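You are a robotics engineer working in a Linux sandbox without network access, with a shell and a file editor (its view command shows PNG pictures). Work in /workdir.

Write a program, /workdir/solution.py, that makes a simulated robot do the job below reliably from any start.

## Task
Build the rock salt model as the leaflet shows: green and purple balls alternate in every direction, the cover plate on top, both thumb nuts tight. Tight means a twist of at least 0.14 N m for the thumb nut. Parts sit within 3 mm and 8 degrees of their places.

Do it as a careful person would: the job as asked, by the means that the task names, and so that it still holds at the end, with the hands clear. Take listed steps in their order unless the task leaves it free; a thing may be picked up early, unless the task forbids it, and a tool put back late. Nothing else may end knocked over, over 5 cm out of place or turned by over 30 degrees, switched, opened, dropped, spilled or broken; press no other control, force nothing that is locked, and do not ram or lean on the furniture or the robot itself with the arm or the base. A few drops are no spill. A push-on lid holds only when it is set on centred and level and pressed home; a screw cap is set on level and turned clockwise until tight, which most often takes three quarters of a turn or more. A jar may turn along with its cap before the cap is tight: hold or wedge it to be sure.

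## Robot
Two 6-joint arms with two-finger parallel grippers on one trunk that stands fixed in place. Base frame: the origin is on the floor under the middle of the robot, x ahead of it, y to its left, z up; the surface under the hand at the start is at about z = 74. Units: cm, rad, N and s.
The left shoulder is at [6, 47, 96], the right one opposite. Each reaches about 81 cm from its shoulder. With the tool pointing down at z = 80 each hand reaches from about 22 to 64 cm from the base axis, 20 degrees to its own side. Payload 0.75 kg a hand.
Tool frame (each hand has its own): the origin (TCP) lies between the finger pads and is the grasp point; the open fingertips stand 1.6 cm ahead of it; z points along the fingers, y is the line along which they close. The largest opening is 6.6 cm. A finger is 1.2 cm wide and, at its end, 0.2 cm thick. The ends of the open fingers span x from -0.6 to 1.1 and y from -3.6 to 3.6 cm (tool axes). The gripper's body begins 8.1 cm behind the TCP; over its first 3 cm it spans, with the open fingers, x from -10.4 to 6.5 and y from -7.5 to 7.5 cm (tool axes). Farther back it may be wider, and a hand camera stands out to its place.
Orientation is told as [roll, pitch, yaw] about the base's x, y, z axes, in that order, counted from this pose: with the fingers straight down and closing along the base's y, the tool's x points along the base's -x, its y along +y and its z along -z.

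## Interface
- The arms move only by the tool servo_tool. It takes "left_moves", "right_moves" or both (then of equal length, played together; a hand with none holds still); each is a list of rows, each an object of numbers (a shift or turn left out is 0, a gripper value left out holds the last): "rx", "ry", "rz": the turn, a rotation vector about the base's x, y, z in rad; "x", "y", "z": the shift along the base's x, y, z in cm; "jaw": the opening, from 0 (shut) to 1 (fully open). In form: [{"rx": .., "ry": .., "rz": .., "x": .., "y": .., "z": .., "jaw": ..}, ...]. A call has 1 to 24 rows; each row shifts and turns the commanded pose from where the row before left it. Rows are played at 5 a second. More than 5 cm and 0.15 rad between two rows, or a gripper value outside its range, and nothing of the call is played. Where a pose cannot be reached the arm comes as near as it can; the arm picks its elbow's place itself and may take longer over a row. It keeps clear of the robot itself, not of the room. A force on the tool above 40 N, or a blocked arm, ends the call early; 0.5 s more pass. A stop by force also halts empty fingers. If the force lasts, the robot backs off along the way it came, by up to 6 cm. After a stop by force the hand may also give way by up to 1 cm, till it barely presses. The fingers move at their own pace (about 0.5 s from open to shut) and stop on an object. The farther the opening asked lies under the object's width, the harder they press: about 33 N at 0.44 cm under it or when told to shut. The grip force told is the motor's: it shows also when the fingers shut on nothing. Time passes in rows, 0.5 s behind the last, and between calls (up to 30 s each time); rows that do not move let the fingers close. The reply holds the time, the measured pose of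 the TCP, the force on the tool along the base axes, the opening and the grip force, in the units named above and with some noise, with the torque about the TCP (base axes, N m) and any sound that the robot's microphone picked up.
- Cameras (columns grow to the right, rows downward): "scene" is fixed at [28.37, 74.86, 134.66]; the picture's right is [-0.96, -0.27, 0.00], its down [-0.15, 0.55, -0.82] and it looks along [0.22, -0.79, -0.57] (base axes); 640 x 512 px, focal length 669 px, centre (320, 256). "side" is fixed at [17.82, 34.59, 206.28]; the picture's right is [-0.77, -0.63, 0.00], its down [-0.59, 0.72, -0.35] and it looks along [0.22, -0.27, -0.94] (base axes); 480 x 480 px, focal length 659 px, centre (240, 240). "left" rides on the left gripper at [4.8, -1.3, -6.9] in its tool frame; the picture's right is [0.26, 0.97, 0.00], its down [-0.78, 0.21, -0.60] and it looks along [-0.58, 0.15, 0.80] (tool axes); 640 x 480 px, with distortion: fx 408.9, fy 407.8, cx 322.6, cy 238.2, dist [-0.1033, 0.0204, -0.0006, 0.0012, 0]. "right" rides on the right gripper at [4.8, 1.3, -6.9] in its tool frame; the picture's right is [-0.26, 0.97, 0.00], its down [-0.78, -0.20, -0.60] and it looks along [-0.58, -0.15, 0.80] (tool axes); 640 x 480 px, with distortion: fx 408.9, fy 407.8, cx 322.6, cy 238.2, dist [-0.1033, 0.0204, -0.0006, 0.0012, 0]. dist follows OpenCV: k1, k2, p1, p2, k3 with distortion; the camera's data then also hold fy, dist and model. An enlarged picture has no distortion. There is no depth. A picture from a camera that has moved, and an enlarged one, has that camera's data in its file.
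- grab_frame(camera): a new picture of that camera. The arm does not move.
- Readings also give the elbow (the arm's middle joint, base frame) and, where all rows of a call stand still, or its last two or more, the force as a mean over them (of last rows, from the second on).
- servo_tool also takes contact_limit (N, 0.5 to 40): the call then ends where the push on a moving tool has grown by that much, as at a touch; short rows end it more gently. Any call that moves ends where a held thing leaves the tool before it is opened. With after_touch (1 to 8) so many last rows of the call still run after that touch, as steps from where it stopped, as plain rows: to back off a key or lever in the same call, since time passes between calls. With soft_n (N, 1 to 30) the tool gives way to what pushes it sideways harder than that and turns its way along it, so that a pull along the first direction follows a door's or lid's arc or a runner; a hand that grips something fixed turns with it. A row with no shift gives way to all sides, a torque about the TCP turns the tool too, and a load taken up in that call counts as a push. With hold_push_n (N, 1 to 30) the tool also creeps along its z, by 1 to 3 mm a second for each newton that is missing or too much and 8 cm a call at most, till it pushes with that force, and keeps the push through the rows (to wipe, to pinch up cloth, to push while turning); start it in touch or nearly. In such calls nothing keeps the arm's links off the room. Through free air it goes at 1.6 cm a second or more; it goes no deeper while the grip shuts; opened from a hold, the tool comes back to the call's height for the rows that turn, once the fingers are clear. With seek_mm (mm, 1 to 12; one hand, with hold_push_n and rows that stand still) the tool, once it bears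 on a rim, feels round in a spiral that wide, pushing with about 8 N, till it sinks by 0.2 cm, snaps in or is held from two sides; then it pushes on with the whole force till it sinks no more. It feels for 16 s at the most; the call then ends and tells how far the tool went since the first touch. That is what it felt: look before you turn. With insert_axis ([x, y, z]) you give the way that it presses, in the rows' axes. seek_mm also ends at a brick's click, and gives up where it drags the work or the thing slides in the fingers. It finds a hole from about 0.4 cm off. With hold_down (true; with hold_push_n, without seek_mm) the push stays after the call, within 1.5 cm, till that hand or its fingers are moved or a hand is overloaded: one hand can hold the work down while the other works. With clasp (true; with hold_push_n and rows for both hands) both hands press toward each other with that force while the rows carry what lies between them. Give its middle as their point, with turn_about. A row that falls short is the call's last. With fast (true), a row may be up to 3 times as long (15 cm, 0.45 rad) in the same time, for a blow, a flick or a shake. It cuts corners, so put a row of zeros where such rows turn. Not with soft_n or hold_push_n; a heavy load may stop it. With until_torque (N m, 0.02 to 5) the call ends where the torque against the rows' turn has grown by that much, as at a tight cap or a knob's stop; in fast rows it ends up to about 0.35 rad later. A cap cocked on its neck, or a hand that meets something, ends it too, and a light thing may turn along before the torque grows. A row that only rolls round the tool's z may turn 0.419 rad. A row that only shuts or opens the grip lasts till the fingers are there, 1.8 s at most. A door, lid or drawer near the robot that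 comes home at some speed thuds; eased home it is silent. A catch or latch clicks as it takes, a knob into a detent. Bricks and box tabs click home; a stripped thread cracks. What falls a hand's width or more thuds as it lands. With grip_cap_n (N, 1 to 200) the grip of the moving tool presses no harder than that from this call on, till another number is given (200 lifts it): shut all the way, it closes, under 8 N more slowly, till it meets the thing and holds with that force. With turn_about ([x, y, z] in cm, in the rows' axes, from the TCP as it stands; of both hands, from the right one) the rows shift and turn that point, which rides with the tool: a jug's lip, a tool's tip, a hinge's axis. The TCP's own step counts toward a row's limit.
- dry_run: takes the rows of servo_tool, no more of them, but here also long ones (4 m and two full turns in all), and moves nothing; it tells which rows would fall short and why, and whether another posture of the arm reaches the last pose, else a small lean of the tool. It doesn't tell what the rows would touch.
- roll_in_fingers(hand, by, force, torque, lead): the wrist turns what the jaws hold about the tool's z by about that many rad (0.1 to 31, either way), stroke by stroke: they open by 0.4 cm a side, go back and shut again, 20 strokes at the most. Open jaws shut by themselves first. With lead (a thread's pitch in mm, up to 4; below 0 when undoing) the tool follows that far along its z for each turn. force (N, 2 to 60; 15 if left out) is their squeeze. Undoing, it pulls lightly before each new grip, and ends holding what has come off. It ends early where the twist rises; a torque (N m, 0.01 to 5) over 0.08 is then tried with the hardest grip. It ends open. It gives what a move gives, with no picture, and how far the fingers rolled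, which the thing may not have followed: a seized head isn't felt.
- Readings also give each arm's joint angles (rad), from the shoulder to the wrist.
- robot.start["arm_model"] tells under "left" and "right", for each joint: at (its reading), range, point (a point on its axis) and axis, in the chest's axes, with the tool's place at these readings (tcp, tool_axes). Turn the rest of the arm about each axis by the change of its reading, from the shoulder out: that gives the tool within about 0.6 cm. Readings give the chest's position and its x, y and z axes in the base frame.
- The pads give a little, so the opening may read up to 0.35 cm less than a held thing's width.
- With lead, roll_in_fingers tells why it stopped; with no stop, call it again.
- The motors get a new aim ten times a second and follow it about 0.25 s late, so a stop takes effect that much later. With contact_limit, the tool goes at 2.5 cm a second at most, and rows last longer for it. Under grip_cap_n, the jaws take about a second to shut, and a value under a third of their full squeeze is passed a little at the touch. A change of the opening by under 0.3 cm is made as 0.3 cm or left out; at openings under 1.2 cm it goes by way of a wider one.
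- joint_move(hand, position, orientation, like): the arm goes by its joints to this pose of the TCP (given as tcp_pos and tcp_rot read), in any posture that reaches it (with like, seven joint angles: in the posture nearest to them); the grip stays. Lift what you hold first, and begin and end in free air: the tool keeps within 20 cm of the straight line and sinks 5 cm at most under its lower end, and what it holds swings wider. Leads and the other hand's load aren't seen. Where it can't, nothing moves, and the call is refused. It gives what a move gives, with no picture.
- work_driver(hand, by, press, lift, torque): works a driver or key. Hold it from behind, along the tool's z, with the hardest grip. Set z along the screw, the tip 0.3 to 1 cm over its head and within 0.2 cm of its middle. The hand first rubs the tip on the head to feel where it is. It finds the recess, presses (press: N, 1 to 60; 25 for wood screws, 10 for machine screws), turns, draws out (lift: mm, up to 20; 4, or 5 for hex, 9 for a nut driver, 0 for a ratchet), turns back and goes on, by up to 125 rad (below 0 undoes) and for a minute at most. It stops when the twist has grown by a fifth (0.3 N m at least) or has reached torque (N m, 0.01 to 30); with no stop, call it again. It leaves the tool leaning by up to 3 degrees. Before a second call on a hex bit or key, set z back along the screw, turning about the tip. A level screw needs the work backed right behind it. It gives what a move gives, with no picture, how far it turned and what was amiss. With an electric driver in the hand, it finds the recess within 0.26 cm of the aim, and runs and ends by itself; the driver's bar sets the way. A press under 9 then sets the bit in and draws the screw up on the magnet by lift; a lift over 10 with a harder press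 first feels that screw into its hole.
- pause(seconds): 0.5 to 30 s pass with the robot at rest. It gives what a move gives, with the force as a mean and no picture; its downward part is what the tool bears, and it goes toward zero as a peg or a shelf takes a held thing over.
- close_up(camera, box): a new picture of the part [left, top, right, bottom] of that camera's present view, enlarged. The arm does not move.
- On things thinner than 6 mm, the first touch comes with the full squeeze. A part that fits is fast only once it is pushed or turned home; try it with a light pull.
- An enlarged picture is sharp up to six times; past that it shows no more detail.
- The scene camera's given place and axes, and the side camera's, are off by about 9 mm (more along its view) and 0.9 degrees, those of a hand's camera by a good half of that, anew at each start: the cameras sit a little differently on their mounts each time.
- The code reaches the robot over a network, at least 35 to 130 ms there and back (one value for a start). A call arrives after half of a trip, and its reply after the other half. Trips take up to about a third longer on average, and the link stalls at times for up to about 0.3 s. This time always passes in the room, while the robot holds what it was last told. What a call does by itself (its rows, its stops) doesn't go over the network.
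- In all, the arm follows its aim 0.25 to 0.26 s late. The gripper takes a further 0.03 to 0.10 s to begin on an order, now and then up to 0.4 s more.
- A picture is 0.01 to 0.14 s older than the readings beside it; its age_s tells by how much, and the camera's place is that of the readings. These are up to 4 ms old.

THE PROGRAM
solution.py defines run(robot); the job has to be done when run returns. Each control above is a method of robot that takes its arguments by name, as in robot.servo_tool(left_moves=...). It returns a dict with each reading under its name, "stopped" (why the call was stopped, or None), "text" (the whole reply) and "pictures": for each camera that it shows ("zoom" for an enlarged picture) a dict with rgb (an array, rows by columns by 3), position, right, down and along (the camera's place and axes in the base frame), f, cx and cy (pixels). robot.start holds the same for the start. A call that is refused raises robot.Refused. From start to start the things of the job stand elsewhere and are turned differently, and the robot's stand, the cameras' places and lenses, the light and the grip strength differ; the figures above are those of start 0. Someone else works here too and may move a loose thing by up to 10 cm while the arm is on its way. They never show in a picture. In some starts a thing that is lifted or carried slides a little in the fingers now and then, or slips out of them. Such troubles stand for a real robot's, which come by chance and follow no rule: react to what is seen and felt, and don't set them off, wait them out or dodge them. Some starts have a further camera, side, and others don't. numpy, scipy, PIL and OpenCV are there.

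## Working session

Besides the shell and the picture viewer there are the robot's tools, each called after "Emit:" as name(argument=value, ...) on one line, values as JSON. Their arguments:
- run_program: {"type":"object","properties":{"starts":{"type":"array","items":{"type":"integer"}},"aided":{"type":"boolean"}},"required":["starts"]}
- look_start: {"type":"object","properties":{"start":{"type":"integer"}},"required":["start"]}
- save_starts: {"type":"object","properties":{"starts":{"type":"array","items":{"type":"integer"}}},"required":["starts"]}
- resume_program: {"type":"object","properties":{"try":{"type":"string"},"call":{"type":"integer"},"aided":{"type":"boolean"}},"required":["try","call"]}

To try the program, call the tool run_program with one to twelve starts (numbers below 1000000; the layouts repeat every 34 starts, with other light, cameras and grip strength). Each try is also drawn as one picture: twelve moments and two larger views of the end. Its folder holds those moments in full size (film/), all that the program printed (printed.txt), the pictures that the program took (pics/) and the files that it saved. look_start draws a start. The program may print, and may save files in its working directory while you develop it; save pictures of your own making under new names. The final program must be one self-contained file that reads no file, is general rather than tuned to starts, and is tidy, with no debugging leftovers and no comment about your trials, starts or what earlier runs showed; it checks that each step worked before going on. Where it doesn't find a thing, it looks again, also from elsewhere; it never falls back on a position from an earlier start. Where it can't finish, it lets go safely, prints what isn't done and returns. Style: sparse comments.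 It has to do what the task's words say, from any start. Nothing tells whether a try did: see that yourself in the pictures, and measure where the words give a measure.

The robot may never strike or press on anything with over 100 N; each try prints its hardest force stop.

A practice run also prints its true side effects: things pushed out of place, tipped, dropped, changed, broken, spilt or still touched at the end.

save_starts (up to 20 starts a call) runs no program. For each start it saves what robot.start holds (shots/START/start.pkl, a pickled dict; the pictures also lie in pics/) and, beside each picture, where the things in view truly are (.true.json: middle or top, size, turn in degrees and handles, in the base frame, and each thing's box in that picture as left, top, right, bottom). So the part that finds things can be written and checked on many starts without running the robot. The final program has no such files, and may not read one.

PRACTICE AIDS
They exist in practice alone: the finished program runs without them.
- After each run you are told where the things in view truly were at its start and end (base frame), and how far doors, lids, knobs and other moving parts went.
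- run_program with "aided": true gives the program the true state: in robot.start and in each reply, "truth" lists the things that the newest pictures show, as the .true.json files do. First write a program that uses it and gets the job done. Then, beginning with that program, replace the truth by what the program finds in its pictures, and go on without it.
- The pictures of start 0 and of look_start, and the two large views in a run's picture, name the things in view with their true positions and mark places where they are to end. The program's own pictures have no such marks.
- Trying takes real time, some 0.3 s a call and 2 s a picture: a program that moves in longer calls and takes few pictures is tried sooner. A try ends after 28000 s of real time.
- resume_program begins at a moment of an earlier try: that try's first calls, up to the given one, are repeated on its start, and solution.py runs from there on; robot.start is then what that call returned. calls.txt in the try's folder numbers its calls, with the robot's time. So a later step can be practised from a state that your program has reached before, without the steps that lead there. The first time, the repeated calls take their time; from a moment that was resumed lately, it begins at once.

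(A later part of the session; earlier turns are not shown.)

```bash
cd /workdir; cat src/50_job.py
```

```text
class Worker(Hand):
    """A hand that finds, fetches and fits the parts."""

    TIP = np.array([.815, 0, 1.555])  # the fingertips' lowest corner in the tool frame
    BODY = np.array([*itertools.product((-2, 2), np.linspace(-7.5, 7.5, 7), (-8.1, -11)),
                     *itertools.product((-4, 0, 6.5), (-4, 0, 4), (-8.1, -11, -15, -20))])
    CRUISE = 18.5
    CARRY_FORCE, SPIN_FORCE, FULL_FORCE = 20, 10, 200
    TURN_TILT = 43 * DEG
    TIGHT = .14

    def __init__(self, robot, side, progress):
        super().__init__(robot, side)
        self.progress = progress
        self.balls, self.stand = [], None
        self.board = self.pose()[0]
        self.grip = self.origin = None

    def travel(self, p, R, gap=None, height=CRUISE):
        """Goes up, across and down."""
        level, (at, axes) = self.table + height, self.pose()
        stops = [(np.r_[at[:2], level], axes)] * int(at[2] < level - 1)
        stops += [(np.r_[p[:2], max(p[2], level)], R)] + [(p, R)] * int(p[2] < level)
        path = [self.q]
        for place, axes in stops:
            path += self.line(self.within_reach(place, axes), axes, path[-1], 3.5)
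        return self.follow(path[1:], gap)

    def observe(self, target, tilt, distance, swing=0, roll=0, height=CRUISE):
        p, R = self.vantage(target, self.bearing(target) + swing * DEG, tilt * DEG, distance, roll * DEG)
        self.travel(np.r_[p[:2], max(p[2], self.table + height)], R, height=height)
        return self.look()

    def park(self):
        azimuth = self.bearing(self.board)
        self.travel(np.r_[(self.board - 6 * heading(azimuth))[:2], self.table + self.CRUISE], attitude(azimuth, .45))

    def scan(self, spot, first=None):
        """Looks over the table within reach till `spot` finds something in a picture."""
        places = [self.shoulder + reach * heading(-self.sign * inward * DEG)
                  for reach, inward in itertools.product((62, 45), (42, 20, 62, 0))]
        for place in [first] * (first is not None) + places:
            found = spot(self.observe(np.r_[place[:2], self.table + 2], 12, 27))
            if found:
                return found

    def survey(self):
        """Calibrates the arm and its camera on the balls of its side and on the stand."""
        self.cal, self.table, self.seen, self.balls = np.zeros_like(self.cal), 74., [], []

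        def own(balls):
            return [ball for ball in balls if ball.p[1] * self.sign > 0]

        def spot(view):
            return own(ball for ball, _ in self.spot_balls(self.place_camera(view), 5))

        view = self.look()
        self.note_fingers(view, search=True)
        self.adjust()
        near, balls = spot(view) or self.scan(spot), []
        if not near:
            raise Failed(f"the {self.side} hand sees no balls on its side")
        for i, (swing, tilt, roll, distance) in enumerate([(0, 5, 0, 27), (-25, 15, -25, 24), (35, 30, 0, 22),
                                                           (20, 5, 25, 21), (45, 28, -20, 19), (-35, 30, 25, 22)]):
            self.board = np.r_[np.mean([ball.p[:2] for ball in near], 0), self.table + 3]
            view = self.observe(self.board, tilt, distance, self.sign * swing, roll, 11 if i else self.CRUISE)
            self.note_fingers(view)
            self.note_balls(view, balls, 4 if i < 3 else 2)
            self.adjust()
            near = own(balls) or near
        self.balls = own(balls)
        self.find_stand()
        for swing, tilt, distance, height in [(0, 15, 25, 3), (-25, 25, 20, 5), (0, 32, 14, 9),
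                                              (-45, 40, 13, 10), (40, 40, 13, 10)]:
            view = self.observe(self.stand.p + UP * height, tilt, distance, swing, height=16.5)
            self.search(view, self.stand, .6, .05)
            share, rows = self.fit(view, self.stand, [1, .1, .1, 1e-4])
            if share < .55:
                return False
            self.seen.append((view.q, self.stand, rows))
            misfit = self.adjust()
        self.misfit = misfit
        return misfit < .4

    def find_stand(self):
        def spot(view):
            return self.spot_stand(view, self.progress)

        stand = self.stand
        for _ in range(3):
            stand = self.scan(spot, stand and stand.p)
            closer = stand and spot(self.observe(stand.p + UP * 4, 15, 25))
            if closer:
                self.stand = closer
                return
        raise Failed(f"the {self.side} hand doesn't find the stand")

    def sight_stand(self, view):
        return self.sight(view, self.stand, .6, [.2, .05, .02, 1e-4], np.arange(-4, 5, 2) * DEG)

    def find_ball(self, colour):
        def spot(view):
            self.balls = [ball for ball, _ in self.spot_balls(view, .6) if norm(ball.p - self.shoulder) < 72]
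            return [ball for ball in self.balls if ball.colour == colour]

        balls = [ball for ball in self.balls if ball.colour == colour] or self.scan(spot, self.board)
        if not balls:
            raise Failed(f"no {colour} ball is found")
        ball = min(balls, key=lambda ball: norm(ball.p - self.shoulder))
        self.balls.remove(ball)
        return ball

    def find_part(self, kind):
        def spot(view):
            parts = [self.spot_plate(view)] if kind is Plate else self.spot_nuts(view)
            return [part for part in parts if part and part.p[2] < self.table + 4]

        parts = self.scan(spot, self.origin and self.origin[0])
        return parts and min(parts, key=lambda part: norm(part.p - self.shoulder))

    def locate(self, view, thing):
        """Corrects the place of a loose part. Returns whether it is about where it was."""
        if not isinstance(thing, Ball):
            return self.sight(view, thing, 1.5, [.3, .1, .05, 1e-4], np.arange(-9, 10, 3) * DEG)
        rays = [view.R @ centre for centre, _ in see_balls(view, thing.colour)]
        rays = [ray for ray in rays if norm(view.p + ray - thing.p) < 2.5]
        if rays:
            thing.pose[:3] = view.p + rays[0] * (thing.p[2] - view.p[2]) / rays[0][2]
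        return bool(rays)

    def strain(self, p, R):
        """How awkward a pose is: near the arm's full stretch, near a straight wrist, or close to the model."""
        q, body = self.posture(p, R), self.BODY @ R.T + p
        low = body[body[:, 2] < self.table + 16]
        crowding = 7 - norm(low[:, :2] - self.stand.p[:2]).min(initial=7)
        return (100 * max(0, .36 - q[4]) ** 2 + max(0, abs(q[3]) - 1.8) + max(0, self.stretch(p, R) - 56.3) ** 2
                + 3 * crowding)

    def plan(self, thing, corner):
        """Tool axes for taking a part and for fitting it. They lean alike, so the part stays level."""
        place, tip = thing.p - UP * thing.depth, self.stand.world(self.stand.tip(corner)) + UP * 2
        quarters = np.arange(-1, 2) * np.pi / 2
        if isinstance(thing, Plate):
            takes, fits = (wrap(item.pose[3], np.pi / 2) + quarters for item in (thing, self.stand))
        else:
            takes, fits = np.arange(-70, 71, 10) * DEG, [self.bearing(tip)]
        # Parts are reached over the emptied peg board, where there is room for the gripper's body.
        best = 0 if isinstance(thing, Ball) else np.arctan2(*(thing.p - self.board)[1::-1])
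        plans = []
        for tilt in np.arange(24, 47, 2) * DEG:
            take = min((self.strain(place - attitude(a, tilt) @ self.TIP, attitude(a, tilt)) + .5 * abs(a - best), a)
                       for a in takes)
            fit = min((self.strain(tip - attitude(a, tilt) @ self.TIP, attitude(a, tilt)), a) for a in fits)
            plans.append((take[0] + fit[0] + tilt, attitude(take[1], tilt), attitude(fit[1], tilt)))
        return min(plans, key=lambda plan: plan[0])[1:]

    def holding(self):
        return abs(self.gap + .12 - self.load.width) < .3

    def pick(self, thing, R):
        def goal(height):
            return np.r_[thing.p[:2], max(thing.p[2] - thing.depth, self.table + .3) + height]

        opening = min(thing.width + 1.5, MAX_GAP)
        self.travel(goal(4.5) - R @ self.TIP, R, opening)
        for _ in range(3):
            turn = thing.pose[3]
            if not self.locate(self.look(), thing):
                return False
            if isinstance(thing, Plate):
                R = rot(UP * wrap(thing.pose[3] - turn, np.pi / 2)) @ R
            self.move(goal(2.5) - R @ self.TIP, R, 1.5)
            self.line_up(self.TIP, goal(2.5), R, .15)
            self.sink(2.5, 1.)
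            there = self.locate(self.look(), thing)
            p, axes = self.pose()
            self.miss = p + axes @ self.TIP - goal(0)
            if there and norm(p + axes @ self.TIP - goal(0)) < .4:
                self.jaws(0, self.CARRY_FORCE)
                self.load, self.origin = thing, (p, axes)
                self.grip = axes.T @ (thing.p - p) * [1, 0, 1], axes.T @ thing.R
                if self.holding():
                    self.move(p + UP * 3, R, 1.2)
                    return True
                self.load = None
                self.jaws(opening)
            self.move(goal(4.5) - R @ self.TIP, R)
        return False

    def sight_load(self, view):
        """Measures how the load lies in the fingers. Returns whether it is still there."""
        load, (p, R) = self.load, self.pose()
        load.put(p + R @ self.grip[0], R @ self.grip[1])
        if not self.holding():
            return False
        if isinstance(load, Ball):
            for centre, _ in see_balls(view, load.colour):
                if norm(view.p + view.R @ centre - load.p) < 1.5:
                    load.pose[:3] = view.p + view.R @ centre
        else:
            if isinstance(load, Nut):
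                u, v = view.project(load.p - UP * .6)
                view = self.look((u - 100, v - 75, u + 100, v + 75))
            self.sight(view, load, .8, [.15, .15, .03, .03], np.arange(-20, 21, 4) * DEG, R[:, [2, 0, 1]])
        self.grip = R.T @ (load.p - p), R.T @ load.R
        return True

    def entry(self, corner, R):
        """Where the load meets the rod's tip, and the tool axes near `R` that set it level and square."""
        pose = Thing(np.zeros(3))
        pose.put(np.zeros(3), R @ self.grip[1])
        square = wrap(self.stand.pose[3] - pose.pose[3], np.pi / 2) if isinstance(self.load, Plate) else 0
        return (self.stand.world(self.stand.tip(corner)) + UP * self.load.under,
                rot(UP * square) @ rot(-np.r_[pose.pose[4:], 0]) @ R)

    def thread(self, corner, R):
        """Sets the load on its rod, or the plate on all four, and lets go. Returns False if it slips out."""
        load, approach = self.load, True
        for _ in range(10):
            entry, R = self.entry(corner, R)
            if approach:
                back = 4 * isinstance(load, Plate) * unit(R[:, 2] * [1, 1, 0])
                self.travel(entry + UP * (4 if back.any() else 1.5) - back - R @ self.grip[0], R)
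                view = self.look()
                if not self.sight_load(view):
                    return False
                if not self.sight_stand(view):
                    self.find_stand()
                    continue
                entry, R = self.entry(corner, R)
                self.move(entry + UP * 1.5 - R @ self.grip[0], R, 1.5)
            self.move(entry + UP * .6 - R @ self.grip[0], R, 1.)
            self.line_up(self.grip[0], entry + UP * .6, R, .12 if isinstance(load, Ball) else .08)
            view = self.look()
            if not self.sight_load(view):
                return False
            approach = not self.sight_stand(view)
            entry = self.entry(corner, R)[0]
            self.miss = load.p - entry
            if approach or norm((load.p - entry)[:2]) > (.2 if isinstance(load, Ball) else .13):
                continue
            room = Nut.FREE if isinstance(load, Nut) else 1.
            self.sink(load.p[2] - entry[2] + room + .2, .4)
            if not self.sight_load(self.look()):
                return False
            self.miss = load.p - entry
            if load.p[2] < entry[2] - .55 * room and norm((load.p - entry)[:2]) < .4:
                if not isinstance(load, Nut):
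                    self.sink(load.p[2] - self.stand.p[2] - (10.3 if isinstance(load, Ball) else Stand.PLATE_TOP))
                self.release()
                return True
            self.move(self.pose()[0] + UP * 2.5, R, 1.)
        raise Failed(f"the {load.name} doesn't go onto the stand")

    def release(self):
        self.jaws(self.load.width + (.8 if isinstance(self.load, Ball) else 1.5))
        self.load = None
        p, R = self.pose()
        self.move(p + UP * 4 - R[:, 2], R, 2.)

    def put_back(self):
        if self.load and self.holding():
            p, R = self.origin
            self.travel(p + UP * 2.5, R)
            self.line_up(np.zeros(3), p + UP * 2.5, R, .12)
            self.sink(2.4)
            self.release()

    def confirm(self, corner):
        """Whether the last ball on this rod shows at its seat."""
        stack = self.progress.stacks[corner]
        seat = self.stand.rod(corner, Stand.FIRST_LEVEL + (len(stack) - 1) * Stand.LEVEL)
        for swing in (0, 30, -30):
            view = self.observe(self.stand.p + UP * 5, 24, 22, swing)
            if not self.sight_stand(view):
                self.find_stand()
                continue
            eye, radius = (view.p - self.stand.p) @ self.stand.R, Ball.RADIUS[stack[-1]]
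            toward = unit(eye - seat)
            points = seat + radius * np.concatenate([np.cos(a) * toward + np.sin(a) * around(toward, 16)
                                                     for a in (.3, .6, .9)])
            points = points[visible(eye, points, [ball for ball in self.stand.balls() if norm(ball[0] - seat) > .1])]
            local = view.local(self.stand.world(points))
            pixels = view.pixels(local[self.unhidden(view, local)])
            if len(pixels) > 10:
                self.cover = view.sample(pixels, colour_mask(view, stack[-1]).astype(np.float32)).mean()
                if self.cover > .6:
                    return True
        return False

    def add(self, thing, corner):
        take, fit = self.plan(thing, corner)
        done = self.pick(thing, take) and self.thread(corner, fit)
        self.load = None
        return done

    def add_ball(self, colour, corner):
        for _ in range(5):
            if self.add(self.find_ball(colour), corner):
                self.progress.stacks[corner].append(colour)
                if self.confirm(corner):
                    return
                self.progress.stacks[corner].pop()
            self.balls = []
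        raise Failed(f"a {colour} ball isn't on its rod")

    def add_plate(self):
        for _ in range(4):
            plate = self.find_part(Plate)
            if plate and self.add(plate, (0, 0)):
                self.progress.covered = True
                if any(self.sight_stand(self.observe(self.stand.p + UP * Stand.PLATE_TOP, 35, 13, swing))
                       for swing in (0, 25)):
                    return
                self.progress.covered = False
        raise Failed("the cover plate isn't on the stand")

    def add_nut(self, corner):
        for _ in range(4):
            nut = self.find_part(Nut)
            if nut and self.add(nut, corner):
                self.progress.nuts[corner] = Stand.THREAD_TIP - Stand.PLATE_TOP + Nut.under - Nut.FREE
                return
        raise Failed("a thumb nut isn't on its rod")

    def nut_grip(self, corner):
        return self.stand.world(self.stand.rod(corner, Stand.PLATE_TOP + self.progress.nuts[corner] - .95))

    def sweep(self, corner):
        """The azimuths from which this hand can hold a nut, clear of the other one."""
        grip = self.nut_grip(corner)
        others = [unit(self.nut_grip(other) - grip) for other in self.progress.nuts if other != corner]
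        return [a for a in self.bearing(grip) + np.arange(-45, 46, 3) * DEG
                if self.stretch(grip - attitude(a, self.TURN_TILT) @ self.TIP, attitude(a, self.TURN_TILT)) < 57.3
                and all(heading(a) @ other > -.5 for other in others)]

    def arc(self, grip, start, end, step):
        azimuths = np.linspace(start, end, int(abs(end - start) / step) + 2)[1:]
        return [self.posture(grip - R @ self.TIP, R) for R in (attitude(a, self.TURN_TILT) for a in azimuths)]

    def sight_nut(self, view, corner):
        """Measures a nut's height over the plate. Returns whether the stand and the nut are where they were."""
        if not self.sight_stand(view):
            return False
        nut = Nut(self.stand.world(self.stand.rod(corner, Stand.PLATE_TOP + self.progress.nuts[corner])))
        if not self.sight(view, nut, .4, [.02, .1, 1e-4, 1e-4], axes=np.eye(3)[:, [2, 0, 1]]):
            return False
        self.progress.nuts[corner] = nut.p[2] - self.stand.p[2] - Stand.PLATE_TOP
        return True

    def straddle(self, corner):
        """Sets the open fingers round a nut, at the start of the sweep."""
        for _ in range(3):
            R = attitude(max(self.sweep(corner)), self.TURN_TILT)
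            self.travel(self.nut_grip(corner) + UP * 2 - R @ self.TIP, R, Nut.width + 2)
            if self.sight_nut(self.look(), corner):
                self.line_up(self.TIP, self.nut_grip(corner) + UP * 2, R, .15)
                self.sink(1.9)
                return
            self.find_stand()
        raise Failed("a thumb nut isn't seen on its rod")

    def tighten(self, corner):
        """Turns a nut clockwise by swinging the leaning hand round its axis: lightly at first, then with full grip.

        The fingers slip before the thread can strip. The twist is told against that of the free-running strokes.
        """
        self.straddle(corner)
        free, tight = [], 0
        for _ in range(90):
            sweep, grip = self.sweep(corner), self.nut_grip(corner)
            start, end, at = max(sweep), min(sweep), np.arctan2(*self.pose()[1][1::-1, 2])
            self.follow(self.arc(grip, at, start + 6 * DEG, 8 * DEG) + self.arc(grip, start + 6 * DEG, start, 3 * DEG),
                        learn=0)
            if not self.sight_nut(self.look(), corner):
                self.straddle(corner)
                continue
            self.learn(.6)
            (p, R), grip = self.pose(), self.nut_grip(corner)
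            self.miss = p + R @ self.TIP - grip
            if norm(p + R @ self.TIP - grip) > .35:
                continue
            seated = self.progress.nuts[corner] < Nut.under + .06 or tight > 0
            self.jaws(0, self.FULL_FORCE if seated and len(free) > 2 else self.SPIN_FORCE)
            if abs(self.gap + .05 - Nut.width) < .25 and not self.follow(self.arc(grip, start, end, 6 * DEG), learn=0):
                if seated and len(free) > 2:
                    tight += self.twist - np.median(free) > self.TIGHT
                else:
                    free.append(self.twist)
            self.jaws(Nut.width + 2)
            if tight == 2:
                p, R = self.pose()
                self.move(p + UP * 4, R, 2.)
                return
        raise Failed("a thumb nut isn't tight")


def build(hands, progress):
    for hand in hands:
        if not any(hand.survey() for _ in range(3)):
            raise Failed(f"the {hand.side} hand can't make sense of its pictures")
        hand.park()
    left, right = hands
    if abs(wrap(left.stand.pose[3] - right.stand.pose[3])) > np.pi / 2:
        right.stand.pose[3] += np.pi
    for corners, colour in [(Stand.COLLARED, "purple"), (Stand.THREADED, "green"), (Stand.THREADED, "purple"),
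                            (Stand.COLLARED, "green"), (Stand.COLLARED, "purple"), (Stand.THREADED, "green")]:
        for hand, corner in zip(hands, sorted(corners, key=lambda c: -left.stand.world(left.stand.rod(c))[1])):
            hand.add_ball(colour, corner)
            hand.park()
    right.add_plate()
    for corner in sorted(Stand.THREADED, key=lambda c: -norm(right.stand.world(right.stand.rod(c)) - right.shoulder)):
        right.add_nut(corner)
        turner = max(hands, key=lambda hand: len(hand.sweep(corner)) + 2 * (hand is right))
        if turner is not right:
            right.park()
        turner.tighten(corner)
        turner.park()


def run(robot):
    progress = Progress()
    hands = [Worker(robot, side, progress) for side in ("left", "right")]
    try:
        build(hands, progress)
        print("The rock salt model is built.")
    except (Failed, robot.Refused) as trouble:
        print(f"Not finished: {trouble}.")
        for hand in hands:
            hand.put_back()
            hand.park()
```

```bash
cd /workdir; cat src/20_view.py src/25_things.py src/30_balls.py
```

```text
class View:
    """A picture with its camera's lens, place `p` and axes `R`."""

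    def __init__(self, picture):
        self.image = np.asarray(picture["rgb"], np.float32)
        self.height, self.width = self.image.shape[:2]
        self.f = picture["f"]
        self.lens = np.array([[self.f, 0, picture["cx"] - .5],
                              [0, picture.get("fy", self.f), picture["cy"] - .5], [0, 0, 1]])
        self.dist = np.array(picture.get("dist", np.zeros(5)), float)
        self.p = np.array(picture["position"], float)
        self.R = rot(rotvec(np.c_[picture["right"], picture["down"], picture["along"]]))

    def rays(self, pixels):
        flat = cv2.undistortPointsIter(np.asarray(pixels, float).reshape(-1, 1, 2), self.lens, self.dist,
                                       None, None, (3, 20, 1e-7)).reshape(-1, 2)
        return unit(np.c_[flat, np.ones(len(flat))])

    def pixels(self, local):
        """Pixels of points in the camera's frame."""
        depth = np.maximum(local[..., 2], 1e-3)
        x, y = local[..., 0] / depth, local[..., 1] / depth
        k1, k2, p1, p2, k3 = self.dist
        r = np.minimum(x * x + y * y, 2.)
        gain = 1 + r * (k1 + r * (k2 + r * k3))
        u = x * gain + 2 * p1 * x * y + p2 * (r + 2 * x * x)
        v = y * gain + p1 * (r + 2 * y * y) + 2 * p2 * x * y
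        return np.stack([self.lens[0, 0] * u + self.lens[0, 2], self.lens[1, 1] * v + self.lens[1, 2]], -1)

    def local(self, points):
        return (np.asarray(points, float) - self.p) @ self.R

    def project(self, points):
        return self.pixels(self.local(points))

    def inside(self, pixels, margin=2):
        u, v = pixels[..., 0], pixels[..., 1]
        return (u > margin) & (v > margin) & (u < self.width - 1 - margin) & (v < self.height - 1 - margin)

    def sample(self, pixels, image=None):
        image = self.image if image is None else image
        grid = np.clip(pixels, -9, 9999).astype(np.float32).reshape(-1, pixels.shape[-2], 2)
        values = cv2.remap(image, grid, None, cv2.INTER_LINEAR, borderMode=cv2.BORDER_REPLICATE)
        return values.reshape(pixels.shape[:-1] + image.shape[2:])

    def across(self, local, tangents):
        """Pixels of edge points and the direction across each edge."""
        pixels = self.pixels(local)
        along = unit(self.pixels(local + .01 * tangents) - pixels)
        return pixels, along[..., ::-1] * [-1, 1]

    def step(self, pixels, normals, width):
        """Change of the log colour across edges."""
        return np.log((self.sample(pixels + width * normals) + 15) / (self.sample(pixels - width * normals) + 15))

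    def snap(self, pixels, normals, reach, rising=False):
        """How far along its normal the strongest edge lies from each pixel, and whether there is one."""
        offsets = np.arange(-reach - 1.5, reach + 1.51, .5)
        lines = pixels + offsets[:, None, None] * normals
        profile = sum(self.sample(lines + k * normals[:, ::-1] * [1, -1]) for k in (-1, 0, 1)) / 3
        slope = profile[2:] - profile[:-2]
        slope = np.maximum(slope.mean(-1), 0) if rising else norm(slope) / 1.7
        offsets = offsets[1:-1, None]
        best = (slope * (1 - .4 * (offsets / (reach + 1)) ** 2)).argmax(0)
        peak = slope[best, np.arange(len(best))]
        weights = np.maximum(slope - .6 * peak, 0) * (np.abs(offsets - offsets[best, 0]) <= 2)
        shift = (weights * offsets).sum(0) / (weights.sum(0) + 1e-9)
        return shift, (peak > 2.5) & (np.abs(shift) < reach) & self.inside(lines[0]) & self.inside(lines[-1])

    def planes(self, pixels, normals):
        """Normals of the planes through the camera that hold the edges at these pixels."""
        return unit(np.cross(self.rays(pixels), self.rays(pixels + normals[:, ::-1] * [1, -1])))


def around(axis, count):
    first = unit(np.cross(axis, [.1, 1, 0]))
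    turn = np.arange(count)[:, None] * 2 * np.pi / count
    return np.cos(turn) * first + np.sin(turn) * np.cross(axis, first)


def segment(a, b, count, margin=.12):
    a, b = np.array(a, float), np.array(b, float)
    return np.c_[a + np.linspace(margin, 1 - margin, count)[:, None] * (b - a), np.tile(unit(b - a), (count, 1))]


def circle(centre, radius, count):
    turn = np.arange(count) * 2 * np.pi / count
    spokes = np.c_[np.cos(turn), np.sin(turn), np.zeros(count)]
    return np.c_[centre + radius * spokes, np.cross(UP, spokes)]


def flanks(foot, height, radius, eye, count):
    """The two sides of an upright cylinder as seen from `eye`."""
    toward = (eye - foot) * [1, 1, 0]
    share = min(radius / norm(toward), 1)
    side = np.cross(UP, unit(toward)) * np.sqrt(1 - share ** 2)
    feet = [foot + radius * (share * unit(toward) + sign * side) for sign in (1, -1)]
    return np.r_[segment(feet[0], feet[0] + UP * height, count, .05),
                 segment(feet[1] + UP * height, feet[1], count, .05)]


def finger_edges(gap):
    """The fingertips' outline in the tool frame; each tangent runs with the finger on the same side."""
    corners = np.array([[1.527, 1.755, -2], [.815, .193, 1.555], [.815, -.006, 1.555],
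                        [-.167, -.006, 1.552], [-1.457, .356, -2]]) + [0, gap / 2, 0]
    edges = np.r_[segment(*corners[:2], 8), segment(*corners[2:4], 6, .15), segment(*corners[3:], 8)]
    return np.r_[edges, edges * [1, -1, 1, -1, 1, -1]]


def limb(centre, radius, eye, count):
    """The outline of a sphere as seen from `eye`."""
    toward, share = unit(eye - centre), radius / norm(eye - centre)
    spokes = around(toward, count)
    return np.c_[centre + radius * (share * toward + np.sqrt(1 - share ** 2) * spokes), np.cross(toward, spokes)]


def facing(edges, centre, eye):
    return unit((edges[:, :3] - centre) * [1, 1, 0]) @ unit((eye - centre) * [1, 1, 0])


def visible(eye, points, spheres):
    rays, distance = unit(points - eye), norm(points - eye)
    free = np.ones(distance.shape, bool)
    for centre, radius in spheres:
        along = rays @ (centre - eye)
        free &= (norm(eye + along[..., None] * rays - centre) > radius + .15) | (along > distance - .05)
        free &= norm(points - centre) > radius - .05
    return free


def axes_of(pose):
    return rot(np.r_[pose[4:], 0]) @ rot(UP * pose[3])


class Thing:
    """`pose` is its place, its turn and its lean. `rest` is the place's height over the table at the start."""

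    def __init__(self, place, turn=0.):
        self.pose = np.r_[place, turn, 0, 0]

    @property
    def p(self):
        return self.pose[:3]

    @property
    def R(self):
        return axes_of(self.pose)

    def put(self, p, R):
        lean = np.cross(UP, R[:, 2])
        lean = unit(lean) * np.arctan2(norm(lean), R[2, 2])
        self.pose = np.r_[p, rotvec(rot(-lean) @ R)[2], lean[:2]]

    def world(self, points):
        return np.asarray(points, float) @ self.R.T + self.p


class Ball(Thing):
    RADIUS = {"green": 2.04, "purple": 1.195}
    HALF_HEIGHT = {"green": 1.98, "purple": 1.08}
    GRASP_DEPTH = {"green": 1.15, "purple": .78}
    BOARD = 1.2

    def __init__(self, colour, place):
        super().__init__(place)
        self.name, self.colour, self.radius = colour + " ball", colour, self.RADIUS[colour]
        self.width, self.under, self.depth = 2 * self.radius, self.HALF_HEIGHT[colour], self.GRASP_DEPTH[colour]
        self.rest = self.BOARD + self.under

    def spheres(self):
        return [(self.p, self.radius)]


class Progress:
    """What is on the stand: the balls' colours on each rod, the plate, and the nuts' heights over the plate."""

    def __init__(self):
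        self.stacks = {corner: [] for corner in Stand.CORNERS}
        self.covered = False
        self.nuts = {}


class Stand(Thing):
    """Its place is the middle of the base's top. Threaded rods stand on the diagonal x = y."""

    rest = 1.7
    HALF, PITCH, ROD = 6., 3.355, .243
    COLLAR, COLLAR_HEIGHT = .605, 1.
    THREAD, THREAD_TIP, PLAIN_TIP = 10.75, 12.05, 11.22
    FIRST_LEVEL, LEVEL, PLATE_TOP = 2.07, 3.07, 11.02
    THREADED, COLLARED = [(1, 1), (-1, -1)], [(-1, 1), (1, -1)]
    CORNERS = THREADED + COLLARED

    def __init__(self, place, turn, progress):
        super().__init__(place, turn)
        self.progress = progress

    def rod(self, corner, height=0.):
        return np.r_[np.array(corner) * self.PITCH / 2, height]

    def tip(self, corner):
        return self.rod(corner, self.PLAIN_TIP if corner in self.COLLARED else self.THREAD_TIP)

    def balls(self):
        return [(self.rod(corner, self.FIRST_LEVEL + level * self.LEVEL), Ball.RADIUS[colour])
                for corner, stack in self.progress.stacks.items() for level, colour in enumerate(stack)]

    def edges(self, eye):
        square = self.HALF * np.array([[1, 1, 0], [-1, 1, 0], [-1, -1, 0], [1, -1, 0]])
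        edges = [segment(a, b, 10) for a, b in zip(square, np.roll(square, -1, 0)) if (eye - a) @ (a + b) < 0]
        edges += [limb(centre, radius, eye, 14) for centre, radius in self.balls()]
        for corner in self.CORNERS:
            foot = self.rod(corner)
            edges.append(flanks(foot + UP * 2, self.THREAD - 2, self.ROD, eye, 14))
            if corner in self.THREADED:
                rim = circle(foot + UP * self.THREAD, self.ROD, 16)
                edges.append(rim[facing(rim, foot, eye) > .6])
            else:
                rim = circle(foot + UP * self.COLLAR_HEIGHT, self.COLLAR, 16)
                edges.append(rim[facing(rim, foot, eye) > -.7])
        edges = np.concatenate(edges)
        edges = edges[visible(eye, edges[:, :3], self.balls())]
        if self.progress.covered:
            plate = Plate(UP * self.PLATE_TOP)
            edges = np.r_[edges[visible(eye, edges[:, :3], plate.spheres())],
                          plate.edges(eye - plate.p) + np.r_[plate.p, 0, 0, 0]]
        for corner, height in self.progress.nuts.items():
            edges = edges[visible(eye, edges[:, :3], Nut(self.rod(corner, self.PLATE_TOP + height)).spheres())]
        return edges


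class Plate(Thing):
    """Its place is the middle of its top."""

    name, rest, width, under, depth = "cover plate", 2.4, 5.6, .8, .95
    HOLE = .3
    HOLES = np.array([np.r_[corner, 0] for corner in Stand.CORNERS]) * Stand.PITCH / 2

    def spheres(self):
        return [(self.world([x, y, -.4]), .65) for x, y in itertools.product(np.linspace(-2.4, 2.4, 7), repeat=2)]

    def edges(self, eye):
        square = self.width / 2 * np.array([[1, 1, 0], [-1, 1, 0], [-1, -1, 0], [1, -1, 0]])
        edges = [circle(hole, self.HOLE, 12) for hole in self.HOLES]
        for a, b in zip(square, np.roll(square, -1, 0)):
            edges.append(segment(a, b, 12))
            if unit(eye - a) @ unit(a + b) > .15:
                edges.append(segment(a - UP * self.under, b - UP * self.under, 8))
        return np.concatenate(edges)


class Nut(Thing):
    """Its place is the middle of its top."""

    name, rest, width, under, depth = "thumb nut", 2.2, 2.07, 1.4, 1.05
    BAND, CHAMFER, BOSS, HOLE = .885, .1, .745, .276
    FREE = .55  # how far it drops onto a rod before the thread takes

    def spheres(self):
        return [(self.p - UP * .6, 1.25)]

    def edges(self, eye):
        radius, middle = self.width / 2, np.zeros(3)
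        top, low = circle(middle, radius - self.CHAMFER, 32), circle(-UP * self.BAND, radius, 32)
        boss = circle(-UP * self.under, self.BOSS, 32)
        boss = np.r_[boss[facing(boss, middle, eye) > .1], flanks(-UP * self.under, .3, self.BOSS, eye, 4)]
        rays = eye - boss[:, :3]
        crossing = boss[:, :3] + rays * ((-self.BAND - boss[:, 2]) / np.maximum(rays[:, 2], .01))[:, None]
        return np.r_[circle(middle, self.HOLE, 20), top[facing(top, middle, eye) < -.3],
                     low[facing(low, middle, eye) > .35], boss[norm(crossing[:, :2]) > radius + .15],
                     flanks(-UP * self.BAND, self.BAND - self.CHAMFER, radius, eye, 6)]


def colour_mask(view, colour):
    r, g, b = cv2.split(cv2.GaussianBlur(view.image, (0, 0), 1.))
    if colour == "green":
        return (g - np.maximum(r, b) > .2 * (g + 12)) & (g - r > .36 * (g + 12))
    return (b - g > .27 * (b + 12)) & (r - g > .06 * (b + 12)) & (b > r)


def cone(rays):
    """Axis and half angle of the cone through these rays."""
    axis = np.linalg.lstsq(rays, np.ones(len(rays)), rcond=None)[0]
    return unit(axis), np.arccos(min(1 / norm(axis), 1))


def search_ball(view, axis, angle):
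    """The cone near a rough one whose outline shows best."""
    spokes = around(axis, 48)
    step = max(.016 * angle, .8 / view.f)
    grid = np.mgrid[-7:8, -7:8, -3:11].reshape(3, -1).T * step
    offsets = np.arange(-15, 22) * step
    lines = view.pixels(axis + np.tan(angle + offsets)[:, None, None] * spokes)
    contrast = norm(view.step(lines, unit(lines[-1] - lines[0]), max(1, step * view.f)))
    contrast = np.minimum(contrast, .45) * view.inside(lines)
    shifts = grid[:, :2] @ spokes[[0, 12]]
    index = np.rint((shifts @ spokes.T + grid[:, 2:] - offsets[0]) / step).astype(int)
    best = contrast[index, np.arange(48)].mean(1).argmax()
    return unit(axis + shifts[best]), angle + grid[best, 2]


def trace_ball(view, axis, angle, mask):
    """Sets a cone on a ball's outline. Returns it with the share of the outline seen, or None."""
    for reach in (2.5 + .01 * angle * view.f, 2):
        spokes = around(axis, 120)
        pixels = view.pixels(axis + np.tan(angle) * spokes)
        normals = unit(view.pixels(axis + np.tan(angle + .001) * spokes) - pixels)
        shift, good = view.snap(pixels, normals, reach)
        good &= view.sample(pixels - (2 + .2 * angle * view.f) * normals, mask) > .5
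        rays, used = view.rays(pixels + shift[:, None] * normals), good
        for limit in (1.5, .9, .6):
            if used.sum() < 25:
                return None
            axis, angle = cone(rays[used])
            used = good & (np.abs(np.arccos(rays @ axis) - angle) < max(limit / view.f, .006 * angle))
    return axis, angle, used.mean()


def see_balls(view, colour):
    """Centres, in the camera's frame, of the balls of one colour, each with the share of its outline seen."""
    mask = colour_mask(view, colour).astype(np.uint8)
    random, found = np.random.default_rng(0), []
    for contour in cv2.findContours(mask, cv2.RETR_EXTERNAL, cv2.CHAIN_APPROX_NONE)[0]:
        pixels = contour[view.inside(contour[:, 0], 1), 0]
        if len(pixels) < 20:
            continue
        rays = view.rays(pixels)
        for _ in range(5):
            if len(rays) < 20:
                break
            first, spread = random.integers(0, len(rays), (200, 1)), random.integers(5, len(rays) // 3, (200, 1))
            a, b, c = rays[(first + spread * np.arange(3)) % len(rays)].transpose(1, 0, 2)
            axes = unit(np.cross(b - a, c - a))
            axes *= np.sign(axes[:, 2:])
            angles = np.arccos(np.clip((axes * a).sum(1), -1, 1))
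            size = angles * view.f
            off = np.abs(np.arccos(np.clip(axes @ rays.T, -1, 1)) - angles[:, None]) * view.f
            hits = off < 1 + .008 * np.minimum(size, 150)[:, None]
            score = hits.sum(1) * ((size > 5) & (angles < .45) & (hits.sum(1) > 1.4 * size))
            if score.max() < 15:
                break
            axis, angle = cone(rays[hits[score.argmax()]])
            rays = rays[rays @ axis < np.cos(angle + 3 / view.f)]
            ball = trace_ball(view, *search_ball(view, axis, angle), mask.astype(np.float32))
            if ball and ball[2] > .3 and all(unit(other) @ ball[0] < np.cos(.3 * ball[1]) for other, _ in found):
                found.append((ball[0] * Ball.RADIUS[colour] / np.sin(ball[1]), ball[2]))
    return found
```

```bash
cd /workdir; cat src/40_hand.py; cat dev/hook.py dev/full.py dev/off.py
```

```text
def marks(points, planes, weight, offset=0.):
    """Rows that each say: this point lies `offset` in front of this plane through the camera."""
    column = np.ones((len(planes), 1))
    return np.c_[column * points, planes, column * offset, column * np.reshape(weight, (-1, 1))]


def misfit(rows, local):
    return ((rows[:, 3:6] * local).sum(1) - rows[:, 6]) / norm(local) * rows[:, 7]


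def ball_marks(view, centre, radius):
    bearing = marks(np.zeros(3), around(unit(centre), 4)[:2], view.f / .4)
    return np.r_[bearing, marks(np.zeros(3), unit(centre)[None], view.f * radius / norm(centre), norm(centre))]


class Hand(Arm):
    """An arm with its camera. It learns its calibration, and where things are, from its own pictures."""

    def __init__(self, robot, side):
        super().__init__(robot, side)
        self.table = 74.
        self.seen = []
        self.load = None

    def place_camera(self, view):
        (p, R), (eye, axes) = self.true(view.q), self.eye()
        view.p, view.R = p + R @ eye, R @ axes
        return view

    def look(self, box=None):
        if box is None:
            view = View(self.robot.grab_frame(camera=self.side)["pictures"][self.side])
        else:
            view = View(self.robot.close_up(camera=self.side, box=[int(v) for v in box])["pictures"]["zoom"])
        R = view.R @ self.mount[1].T
        view.q = self.q = self.inverse(view.p - R @ self.mount[0], R, model=self.forward)
        view.gap = self.gap
        return self.place_camera(view)

    def vantage(self, target, azimuth, tilt, distance, roll=0., rise=.25):
        """The pose from which the camera sees `target` clear of the fingers."""
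        R = attitude(azimuth, tilt) @ rot(UP * roll)
        eye, axes = self.eye()
        return target - R @ (eye + distance * axes @ [0, -np.sin(rise), np.cos(rise)]), R

    def adjust(self):
        """Fits the calibration, the table's height and the things' places to all that was seen."""
        things = list({id(thing): thing for _, thing, _ in self.seen if thing}.values())
        joints = np.array([q for q, _, _ in self.seen])
        rows = np.concatenate([rows for _, _, rows in self.seen])
        sighting = np.repeat(np.arange(len(self.seen)), [len(rows) for _, _, rows in self.seen])
        owner = np.array([things.index(thing) if thing else -1 for _, thing, _ in self.seen])[sighting]
        rests = np.array([thing.rest for thing in things])
        before = np.array([thing.pose[:4] for thing in things]).reshape(-1, 4)
        count = len(self.cal)

        def residuals(x):
            cal, table, poses = x[:count], x[count], x[count + 1:].reshape(-1, 4)
            (p, R), (eye, axes) = self.true(joints, cal), self.eye(cal)
            poses0 = np.r_[poses, np.zeros((1, 4))]
            world = apply(rot(poses0[:, 3:] * UP)[owner], rows[:, :3]) + poses0[owner, :3]
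            tool = np.where(owner[:, None] < 0, rows[:, :3], ((world - p[sighting])[:, None] @ R[sighting])[:, 0])
            return np.r_[misfit(rows, (tool - eye) @ axes), cal / self.CAL_SIGMA, (table - 74) / .5,
                         (poses[:, 2] - table - rests) / .03, (poses - before).ravel() / 10]

        x = solve(residuals, np.r_[self.cal, self.table, before.ravel()], len(rows))
        self.cal, self.table = x[:count], x[count]
        for thing, pose in zip(things, x[count + 1:].reshape(-1, 4)):
            thing.pose[:4] = pose
        return np.median(np.abs(residuals(x)[:len(rows)]))

    def note_fingers(self, view, search=False):
        edges = finger_edges(view.gap)
        eye, axes = self.eye()
        if search:
            grid = np.mgrid[-1.5:1.51:.1, -1.5:1.51:.1, -1.5:1.51:.1].reshape(3, -1).T
            pixels, normals = view.across((edges[:, :3] - eye - grid[:, None]) @ axes, edges[:, 3:] @ axes)
            score = np.clip(view.step(pixels, normals, 3).mean(-1), -.2, .6).mean(1)
            eye = eye + grid[score.argmax()]
        pixels, normals = view.across((edges[:, :3] - eye) @ axes, edges[:, 3:] @ axes)
        shift, good = view.snap(pixels, normals, 5, rising=True)
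        good &= view.step(pixels + shift[:, None] * normals, normals, 3).mean(-1) > .3
        if good.sum() > 20:
            planes = view.planes(pixels + shift[:, None] * normals, normals)
            self.seen.append((view.q, None, marks(edges[good, :3], planes[good], view.f)))

    def spot_balls(self, view, slack):
        """The balls on the boards that a picture shows, each with its centre in the camera's frame."""
        found = []
        for colour in Ball.RADIUS:
            for centre, share in see_balls(view, colour):
                ball, ray = Ball(colour, view.p + view.R @ centre), view.R @ centre
                drop = self.table + ball.rest - view.p[2]
                if share > .5 and abs(ray[2] - drop) < slack + .05 * abs(drop):
                    found.append((ball, centre))
        return found

    def note_balls(self, view, balls, slack):
        """Matches the balls in a picture to `balls`, which may all be off by `slack`, and adds the new ones."""
        found = [(ball, centre) for ball, centre in self.spot_balls(view, slack) if norm(centre) < 40]
        shifts = [known.p - ball.p for ball, _ in found for known in balls
                  if known.colour == ball.colour and norm(known.p - ball.p) < slack + 1.5]

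        def twin(ball, shift):
            near = [known for known in balls if known.colour == ball.colour and norm(known.p - ball.p - shift) < 2.2]
            return near[0] if near else None

        shift = max(shifts, default=np.zeros(3),
                    key=lambda s: sum(bool(twin(ball, s)) for ball, _ in found) - .1 * norm(s))
        for ball, centre in found:
            known = twin(ball, shift)
            if not known:
                balls.append(ball)
            self.seen.append((view.q, known or ball, ball_marks(view, centre, ball.radius)))

    def unhidden(self, view, local):
        """Which points, in the camera's frame, are in the picture and not behind a finger."""
        eye, axes = self.eye()
        rays = unit(local)
        free = view.inside(view.pixels(local), 6) & (rays[..., 2] > .6)
        edges = finger_edges(view.gap)[[0, 8, 14, 22, 30, 36]]
        planes = unit(np.cross(edges[:, :3] - eye, edges[:, 3:])) @ axes
        behind = rays @ planes.T < .012
        return free & ~behind[..., :3].all(-1) & ~behind[..., 3:].all(-1)

    def outline(self, view, thing):
        edges = thing.edges((view.p - thing.p) @ thing.R)
        points = thing.world(edges[:, :3])
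        spheres = self.load.spheres() if self.load and self.load is not thing else []
        return edges[self.unhidden(view, view.local(points)) & visible(view.p, points, spheres)]

    def search(self, view, thing, span, step, turns=(0,), axes=np.eye(3)):
        """Shifts a thing along two axes and turns it about the third to where its edges show best.

        Returns their contrast.
        """
        edges = self.outline(view, thing)
        shifts = np.mgrid[-span:span + step / 2:step, -span:span + step / 2:step, 0:1].reshape(3, -1).T @ axes.T
        width = max(1.5, .5 * step * view.f / norm(thing.p - view.p))
        best = 0, thing.p, thing.R
        for turn in turns if len(edges) else ():
            R = rot(axes[:, 2] * turn) @ thing.R
            local = view.local(edges[:, :3] @ R.T + thing.p + shifts[:, None])
            score = np.minimum(norm(view.step(*view.across(local, edges[:, 3:] @ R.T @ view.R), width)), .7).mean(1)
            if score.max() > best[0]:
                best = score.max(), thing.p + shifts[score.argmax()], R
        thing.put(*best[1:])
        return best[0]

    def trace(self, view, thing, reach):
        edges = self.outline(view, thing)
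        if len(edges) < 12:
            return np.zeros((0, 8)), 12
        pixels, normals = view.across(view.local(thing.world(edges[:, :3])), edges[:, 3:] @ thing.R.T @ view.R)
        shift, good = view.snap(pixels, normals, reach)
        planes = view.planes(pixels + shift[:, None] * normals, normals)
        return marks(edges[good, :3], planes[good], min(view.f, 600)), len(edges)

    def fit(self, view, thing, sigma, reaches=(5, 3, 2)):
        """Sets a thing on its edges in a picture. Returns the share of them that agree, and their marks."""
        before, sigma = thing.pose.copy(), np.repeat(sigma, [2, 1, 1, 2])

        def residuals(pose):
            local = view.local(rows[:, :3] @ axes_of(pose).T + pose[:3])
            return np.r_[misfit(rows, local), (pose - before) / sigma]

        for reach in reaches:
            rows, count = self.trace(view, thing, reach)
            if len(rows) < 12:
                return 0., rows
            thing.pose = solve(residuals, thing.pose, len(rows), 5)
        return (np.abs(residuals(thing.pose)[:len(rows)]) < 1).sum() / count, rows

    def sight(self, view, thing, span, sigma, turns=(0,), axes=np.eye(3)):
        """Corrects the pose of a thing that is about where it was. Returns whether it is."""
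        before = thing.pose.copy()
        share = self.fit(view, thing, sigma)[0]
        if share < .8:
            near, thing.pose = thing.pose, before.copy()
            self.search(view, thing, span, span / 10, turns, axes)
            self.search(view, thing, span / 8, span / 40, axes=axes)
            other = self.fit(view, thing, sigma)[0]
            if other < share + .08:
                thing.pose = near
            share = max(share, other)
        self.share = share
        if share < .55:
            thing.pose = before
        return share >= .55

    def top_view(self, view, height, scale):
        """The picture laid onto a level plane: its points, their log colours and which of them show."""
        points = np.mgrid[25:85:scale, -45:45:scale, height:height + .5][..., 0].transpose(1, 2, 0)
        local = view.local(points)
        shown = self.unhidden(view, local) & (norm(local) < 50)
        return points, np.log(view.sample(view.pixels(local)) + 10), shown

    def spot_stand(self, view, progress):
        """Looks for the dark square of the base, then for the turn at which collars, threads and balls fit."""
        points, colours, shown = self.top_view(view, self.table + Stand.rest, .2)
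        if not shown.any():
            return None
        r, g, b = cv2.GaussianBlur(colours, (0, 0), 1.5).transpose(2, 0, 1)
        green = g - (r + b) / 2
        dark = (g < np.median(g[shown]) - .12) & (green < np.percentile(green[shown], 70) - .07)
        votes = np.where(shown, np.where(dark, 1, -1), 0).astype(np.float32)
        offsets = np.mgrid[-10:10.1:.2, -10:10.1:.2].transpose(1, 2, 0)
        best = .35, None, None
        for turn in np.arange(-45, 45, 5) * DEG:
            reach = np.abs(offsets @ rot(UP * turn)[:2, :2]).max(-1)
            kernel = (reach < Stand.HALF) * 1. - ((reach > Stand.HALF + .4) & (reach < Stand.HALF + 2))
            score = cv2.filter2D(votes, -1, kernel / np.abs(kernel).sum(), borderType=cv2.BORDER_CONSTANT)
            if score.max() > best[0]:
                best = score.max(), points[np.unravel_index(score.argmax(), score.shape)], turn
        if best[1] is None:
            return None
        found = []
        for quarter in (0, np.pi / 2):
            stand = Stand(best[1], best[2] + quarter, progress)
            self.search(view, stand, .9, .1, np.arange(-4, 5) * DEG)
            self.search(view, stand, .2, .03)
            share = self.fit(view, stand, [1, .3, .1, 1e-4])[0]
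            found.append((self.search(view, stand, 0, .01), share, stand))
        _, share, stand = max(found, key=lambda item: item[0])
        return stand if share > .55 else None

    def spot_holes(self, view, height):
        """Dark spots on a level plane, each with how yellow and how bright it is around them."""
        points, colours, shown = self.top_view(view, height, .1)
        reach = norm(np.mgrid[-2:2.01:.1, -2:2.01:.1].transpose(1, 2, 0))

        def mean(image, inner, outer):
            ring = (reach >= inner) & (reach < outer)
            return cv2.filter2D(image, -1, ring / ring.sum())

        r, g, b = cv2.split(colours)
        depth = np.where(shown, mean(g, .45, .8) - mean(g, 0, .18), 0)
        peaks = np.argwhere((depth > .35) & (depth == cv2.dilate(depth, np.ones((9, 9)))))
        peaks = tuple(peaks[np.argsort(-depth[tuple(peaks.T)])[:40]].T)
        yellow = np.minimum(r, g) - b
        return points[peaks], (mean(yellow, .45, .8) - mean(yellow, 1.3, 2))[peaks], mean(b, .45, .8)[peaks]

    def spot_plate(self, view):
        points, _, bright = self.spot_holes(view, self.table + Plate.rest)
        best = .7, None
        for a, b in itertools.permutations(points[bright > np.log(np.median(view.image) + 10) + .2][:12], 2):
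            scale = Stand.PITCH / norm(b - a)
            if .93 < scale < 1.13:
                centre = view.p + ((a + b + np.cross(UP, b - a)) / 2 - view.p) * scale
                plate = Plate(centre, wrap(np.arctan2(*(b - a)[1::-1]), np.pi / 2))
                if self.search(view, plate, .2, .05) > .25:
                    share = self.fit(view, plate, [.5, .5, .1, 1e-4])[0]
                    best = max(best, (share, plate), key=lambda item: item[0])
        return best[1]

    def spot_nuts(self, view):
        points, yellow, _ = self.spot_holes(view, self.table + Nut.rest)
        nuts = []
        for point in points[yellow > .1]:
            found = []
            for height in (Nut.rest, Nut.under):
                nut = Nut(view.p + (point - view.p) * (self.table + height - view.p[2]) / (point[2] - view.p[2]))
                contrast = self.search(view, nut, .2, .03)
                found.append((contrast, self.fit(view, nut, [.3, .15, 1e-4, 1e-4], reaches=(3, 2))[0], nut))
            contrast, share, nut = max(found, key=lambda item: item[0])
            if share > .6 and contrast > .3:
                nuts.append(nut)
        return nuts


import pickle, time
np.set_printoptions(precision=2, suppress=True, linewidth=200, legacy='1.25')
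LOG = open('log.txt', 'w')
SHOTS = []
def log(*a):
    print(*a, file=LOG, flush=True)
class Tap:
    def __init__(s, robot):
        s.robot = robot; s.start = robot.start; s.Refused = robot.Refused; s.n = 0; s.truth = robot.start.get('truth'); s.time = 0
    def __getattr__(s, name):
        def call(**kw):
            r = getattr(s.robot, name)(**kw); s.n += 1
            if r.get('truth'): s.truth = r['truth']
            s.time = r.get('time_s', s.time); s.last = r
            if r.get('stopped'): log('  #%d STOP' % s.n, r['stopped'])
            if 'sound' in r.get('text', '').lower() or 'heard' in r.get('text', '').lower(): log('  #%d TEXT' % s.n, [l for l in r['text'].split('\n') if 'sound' in l.lower() or 'heard' in l.lower()])
            return r
        return call
def things(robot, name):
    t = robot.truth; t = t['things'] if isinstance(t, dict) else t
    return [x for x in t or [] if name in x['name']]
_look = Hand.look
def look(self, *a, **k):
    v = _look(self, *a, **k); v.n = self.robot.n
    pic = list(self.robot.last['pictures'].values())[0]
    SHOTS.append(dict(n=v.n, side=self.side, q=v.q, gap=v.gap, cal=self.cal.copy(), table=self.table, tag=getattr(self, 'tag', ''), truth=self.robot.truth,
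                      pic={k: x for k, x in pic.items() if k != 'rgb'}))
    return v
Hand.look = look
def dump(robot, **more):
    pickle.dump(dict(start={k: v for k, v in robot.start.items() if k != 'pictures'}, pics={c: {k: x for k, x in p.items() if k != 'rgb'} for c, p in robot.start['pictures'].items()}, shots=SHOTS, **more), open('shots.pkl', 'wb'))

def tt(robot, name, p):
    ts = things(robot, name)
    if not ts: return ''
    t = min(ts, key=lambda t: norm(t['centre'] - p))
    return 'T%s y%d t%d' % (t['centre'], t['yaw'], t['tilt'])
def spy(name, before=None, after=None):
    old = getattr(Worker, name)
    def new(self, *a, **k):
        if before: log('#%d' % self.robot.n, self.side[0], name, before(self, *a, **k))
        tag = getattr(self, 'tag', ''); self.tag = name
        r = old(self, *a, **k)
        self.tag = tag
        if after:
            s = after(self, r, *a, **k)
            if s is not None: log('  #%d' % self.robot.n, self.side[0], name, s)
        return r
    setattr(Worker, name, new)
def azt(R): return '(%d,%d)' % (np.arctan2(R[1, 2], R[0, 2]) / DEG, np.arccos(-R[2, 2]) / DEG)
def kind(t): return t.name.split()[-1] if hasattr(t, 'name') else 'stand'
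spy('survey', after=lambda s, r: (r, len(s.balls), '%.2f' % getattr(s, 'misfit', -1), s.cal[:9] / DEG, '%.2f' % s.table, s.stand.pose[:4]))
spy('scan', lambda s, *a: '')
spy('find_stand', after=lambda s, r: s.stand.pose[:4])
spy('plan', after=lambda s, r, t, c: '%s %s %s %s %s' % (t.name, c, t.p, azt(r[0]), azt(r[1])))
spy('locate', after=lambda s, r, v, t: '%s %s %s' % (r, t.p, tt(s.robot, kind(t), t.p)))
spy('pick', after=lambda s, r, t, R: '%s %s gap %.2f' % (r, getattr(s, 'miss', ''), s.gap))
spy('sight_load', after=lambda s, r, v: '%s grip %s lean %s q %.2f gap %.2f at %s %s' % (r, s.grip[0], s.load.pose[4:] / DEG, getattr(s, 'share', 0), s.gap, (s.load.p - s.stand.p) @ s.stand.R, tt(s.robot, kind(s.load), s.load.p)))
spy('sight_stand', after=lambda s, r, v: None if s.tag == 'sight_nut' and r else '%s q %.2f %s' % (r, s.share, s.stand.pose[:4]))
spy('thread', after=lambda s, r, *a: (r, s.miss))
spy('confirm', after=lambda s, r, *a: (r, getattr(s, 'cover', None)))
spy('sight_nut', after=lambda s, r, v, c: '%s q %.2f h %.3f miss %s twist %.2f %s %s | %s' % (r, s.share, s.progress.nuts[c], s.pose()[0] + s.pose()[1] @ s.TIP - s.nut_grip(c), getattr(s, 'lasttw', 0), getattr(s, 'lastgrip', 0), tt(s.robot, 'nut', s.nut_grip(c)), tt(s.robot, 'plate', s.nut_grip(c))))
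spy('tighten', lambda s, c: (c, len(s.sweep(c))), lambda s, r, c: (s.lasttw, s.lastgrip, tt(s.robot, 'nut', s.nut_grip(c))))
_jaws = Worker.jaws
def jaws(self, gap, force=None):
    if gap > 0: self.lasttw = self.twist; self.lastgrip = self.reply[self.side + '_grip_force']
    return _jaws(self, gap, force)
Worker.jaws = jaws
_run = run
def run(robot):
    robot = Tap(robot)
    try: _run(robot)
    finally: dump(robot); log('END', robot.n, robot.time, len(SHOTS))
import sys,glob,pickle,json,time,numpy as np,cv2
sys.path.insert(0,'/workdir')
exec(''.join(open(f).read() for f in sorted(glob.glob('/workdir/src/*.py'))))
np.set_printoptions(precision=2, suppress=True, linewidth=200)
class Fake: pass
def load(run):
    d=pickle.load(open(f'/workdir/runs/{run}/shots.pkl','rb'))
    r=Fake();r.start=dict(d['start']);r.start['pictures']={c:dict(p,rgb=np.zeros((4,4,3))) for c,p in d['pics'].items()}
    d['hands']={s:Hand(r,s) for s in('left','right')};d['run']=run
    fs=sorted([f for f in glob.glob(f'/workdir/runs/{run}/pics/*.png') if '/000_' not in f and '_scene' not in f and '_side' not in f],key=lambda f:int(f.split('/')[-1].split('_')[0]))
    assert len(fs)>=len(d['shots']),(len(fs),len(d['shots']))
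    for s,f in zip(d['shots'],fs): s['file']=f
    return d
def view(d,s,cal=True):
    f=s['file']
    v=View(dict(s['pic'],rgb=cv2.imread(f)[:,:,::-1]));v.q=s['q'];v.gap=s['gap'];v.n=s['n']
    h=d['hands'][s['side']]
    if cal: h.cal=s['cal'].copy();h.table=s['table']
    h.q=v.q;h.gap=v.gap
    return h.place_camera(v)
def draw(v,pts=(),col=(0,0,255),im=None,text=None):
    im=(255*(v.image/255)**.8).astype(np.uint8)[:,:,::-1].copy() if im is None else im
    for u in pts:
        if np.abs(u).max()<3000: cv2.circle(im,tuple((u*16).round().astype(int)),16,col,-1,cv2.LINE_AA,4)
    if text: cv2.putText(im,text,(5,470),0,.7,(0,255,255),2)
    return im
def sheet(ims,n,f='/workdir/dev/t.png'):
    ims=list(ims)
    while len(ims)%n: ims.append(ims[0]*0)
    cv2.imwrite(f,np.vstack([np.hstack(ims[i:i+n]) for i in range(0,len(ims),n)]))
```

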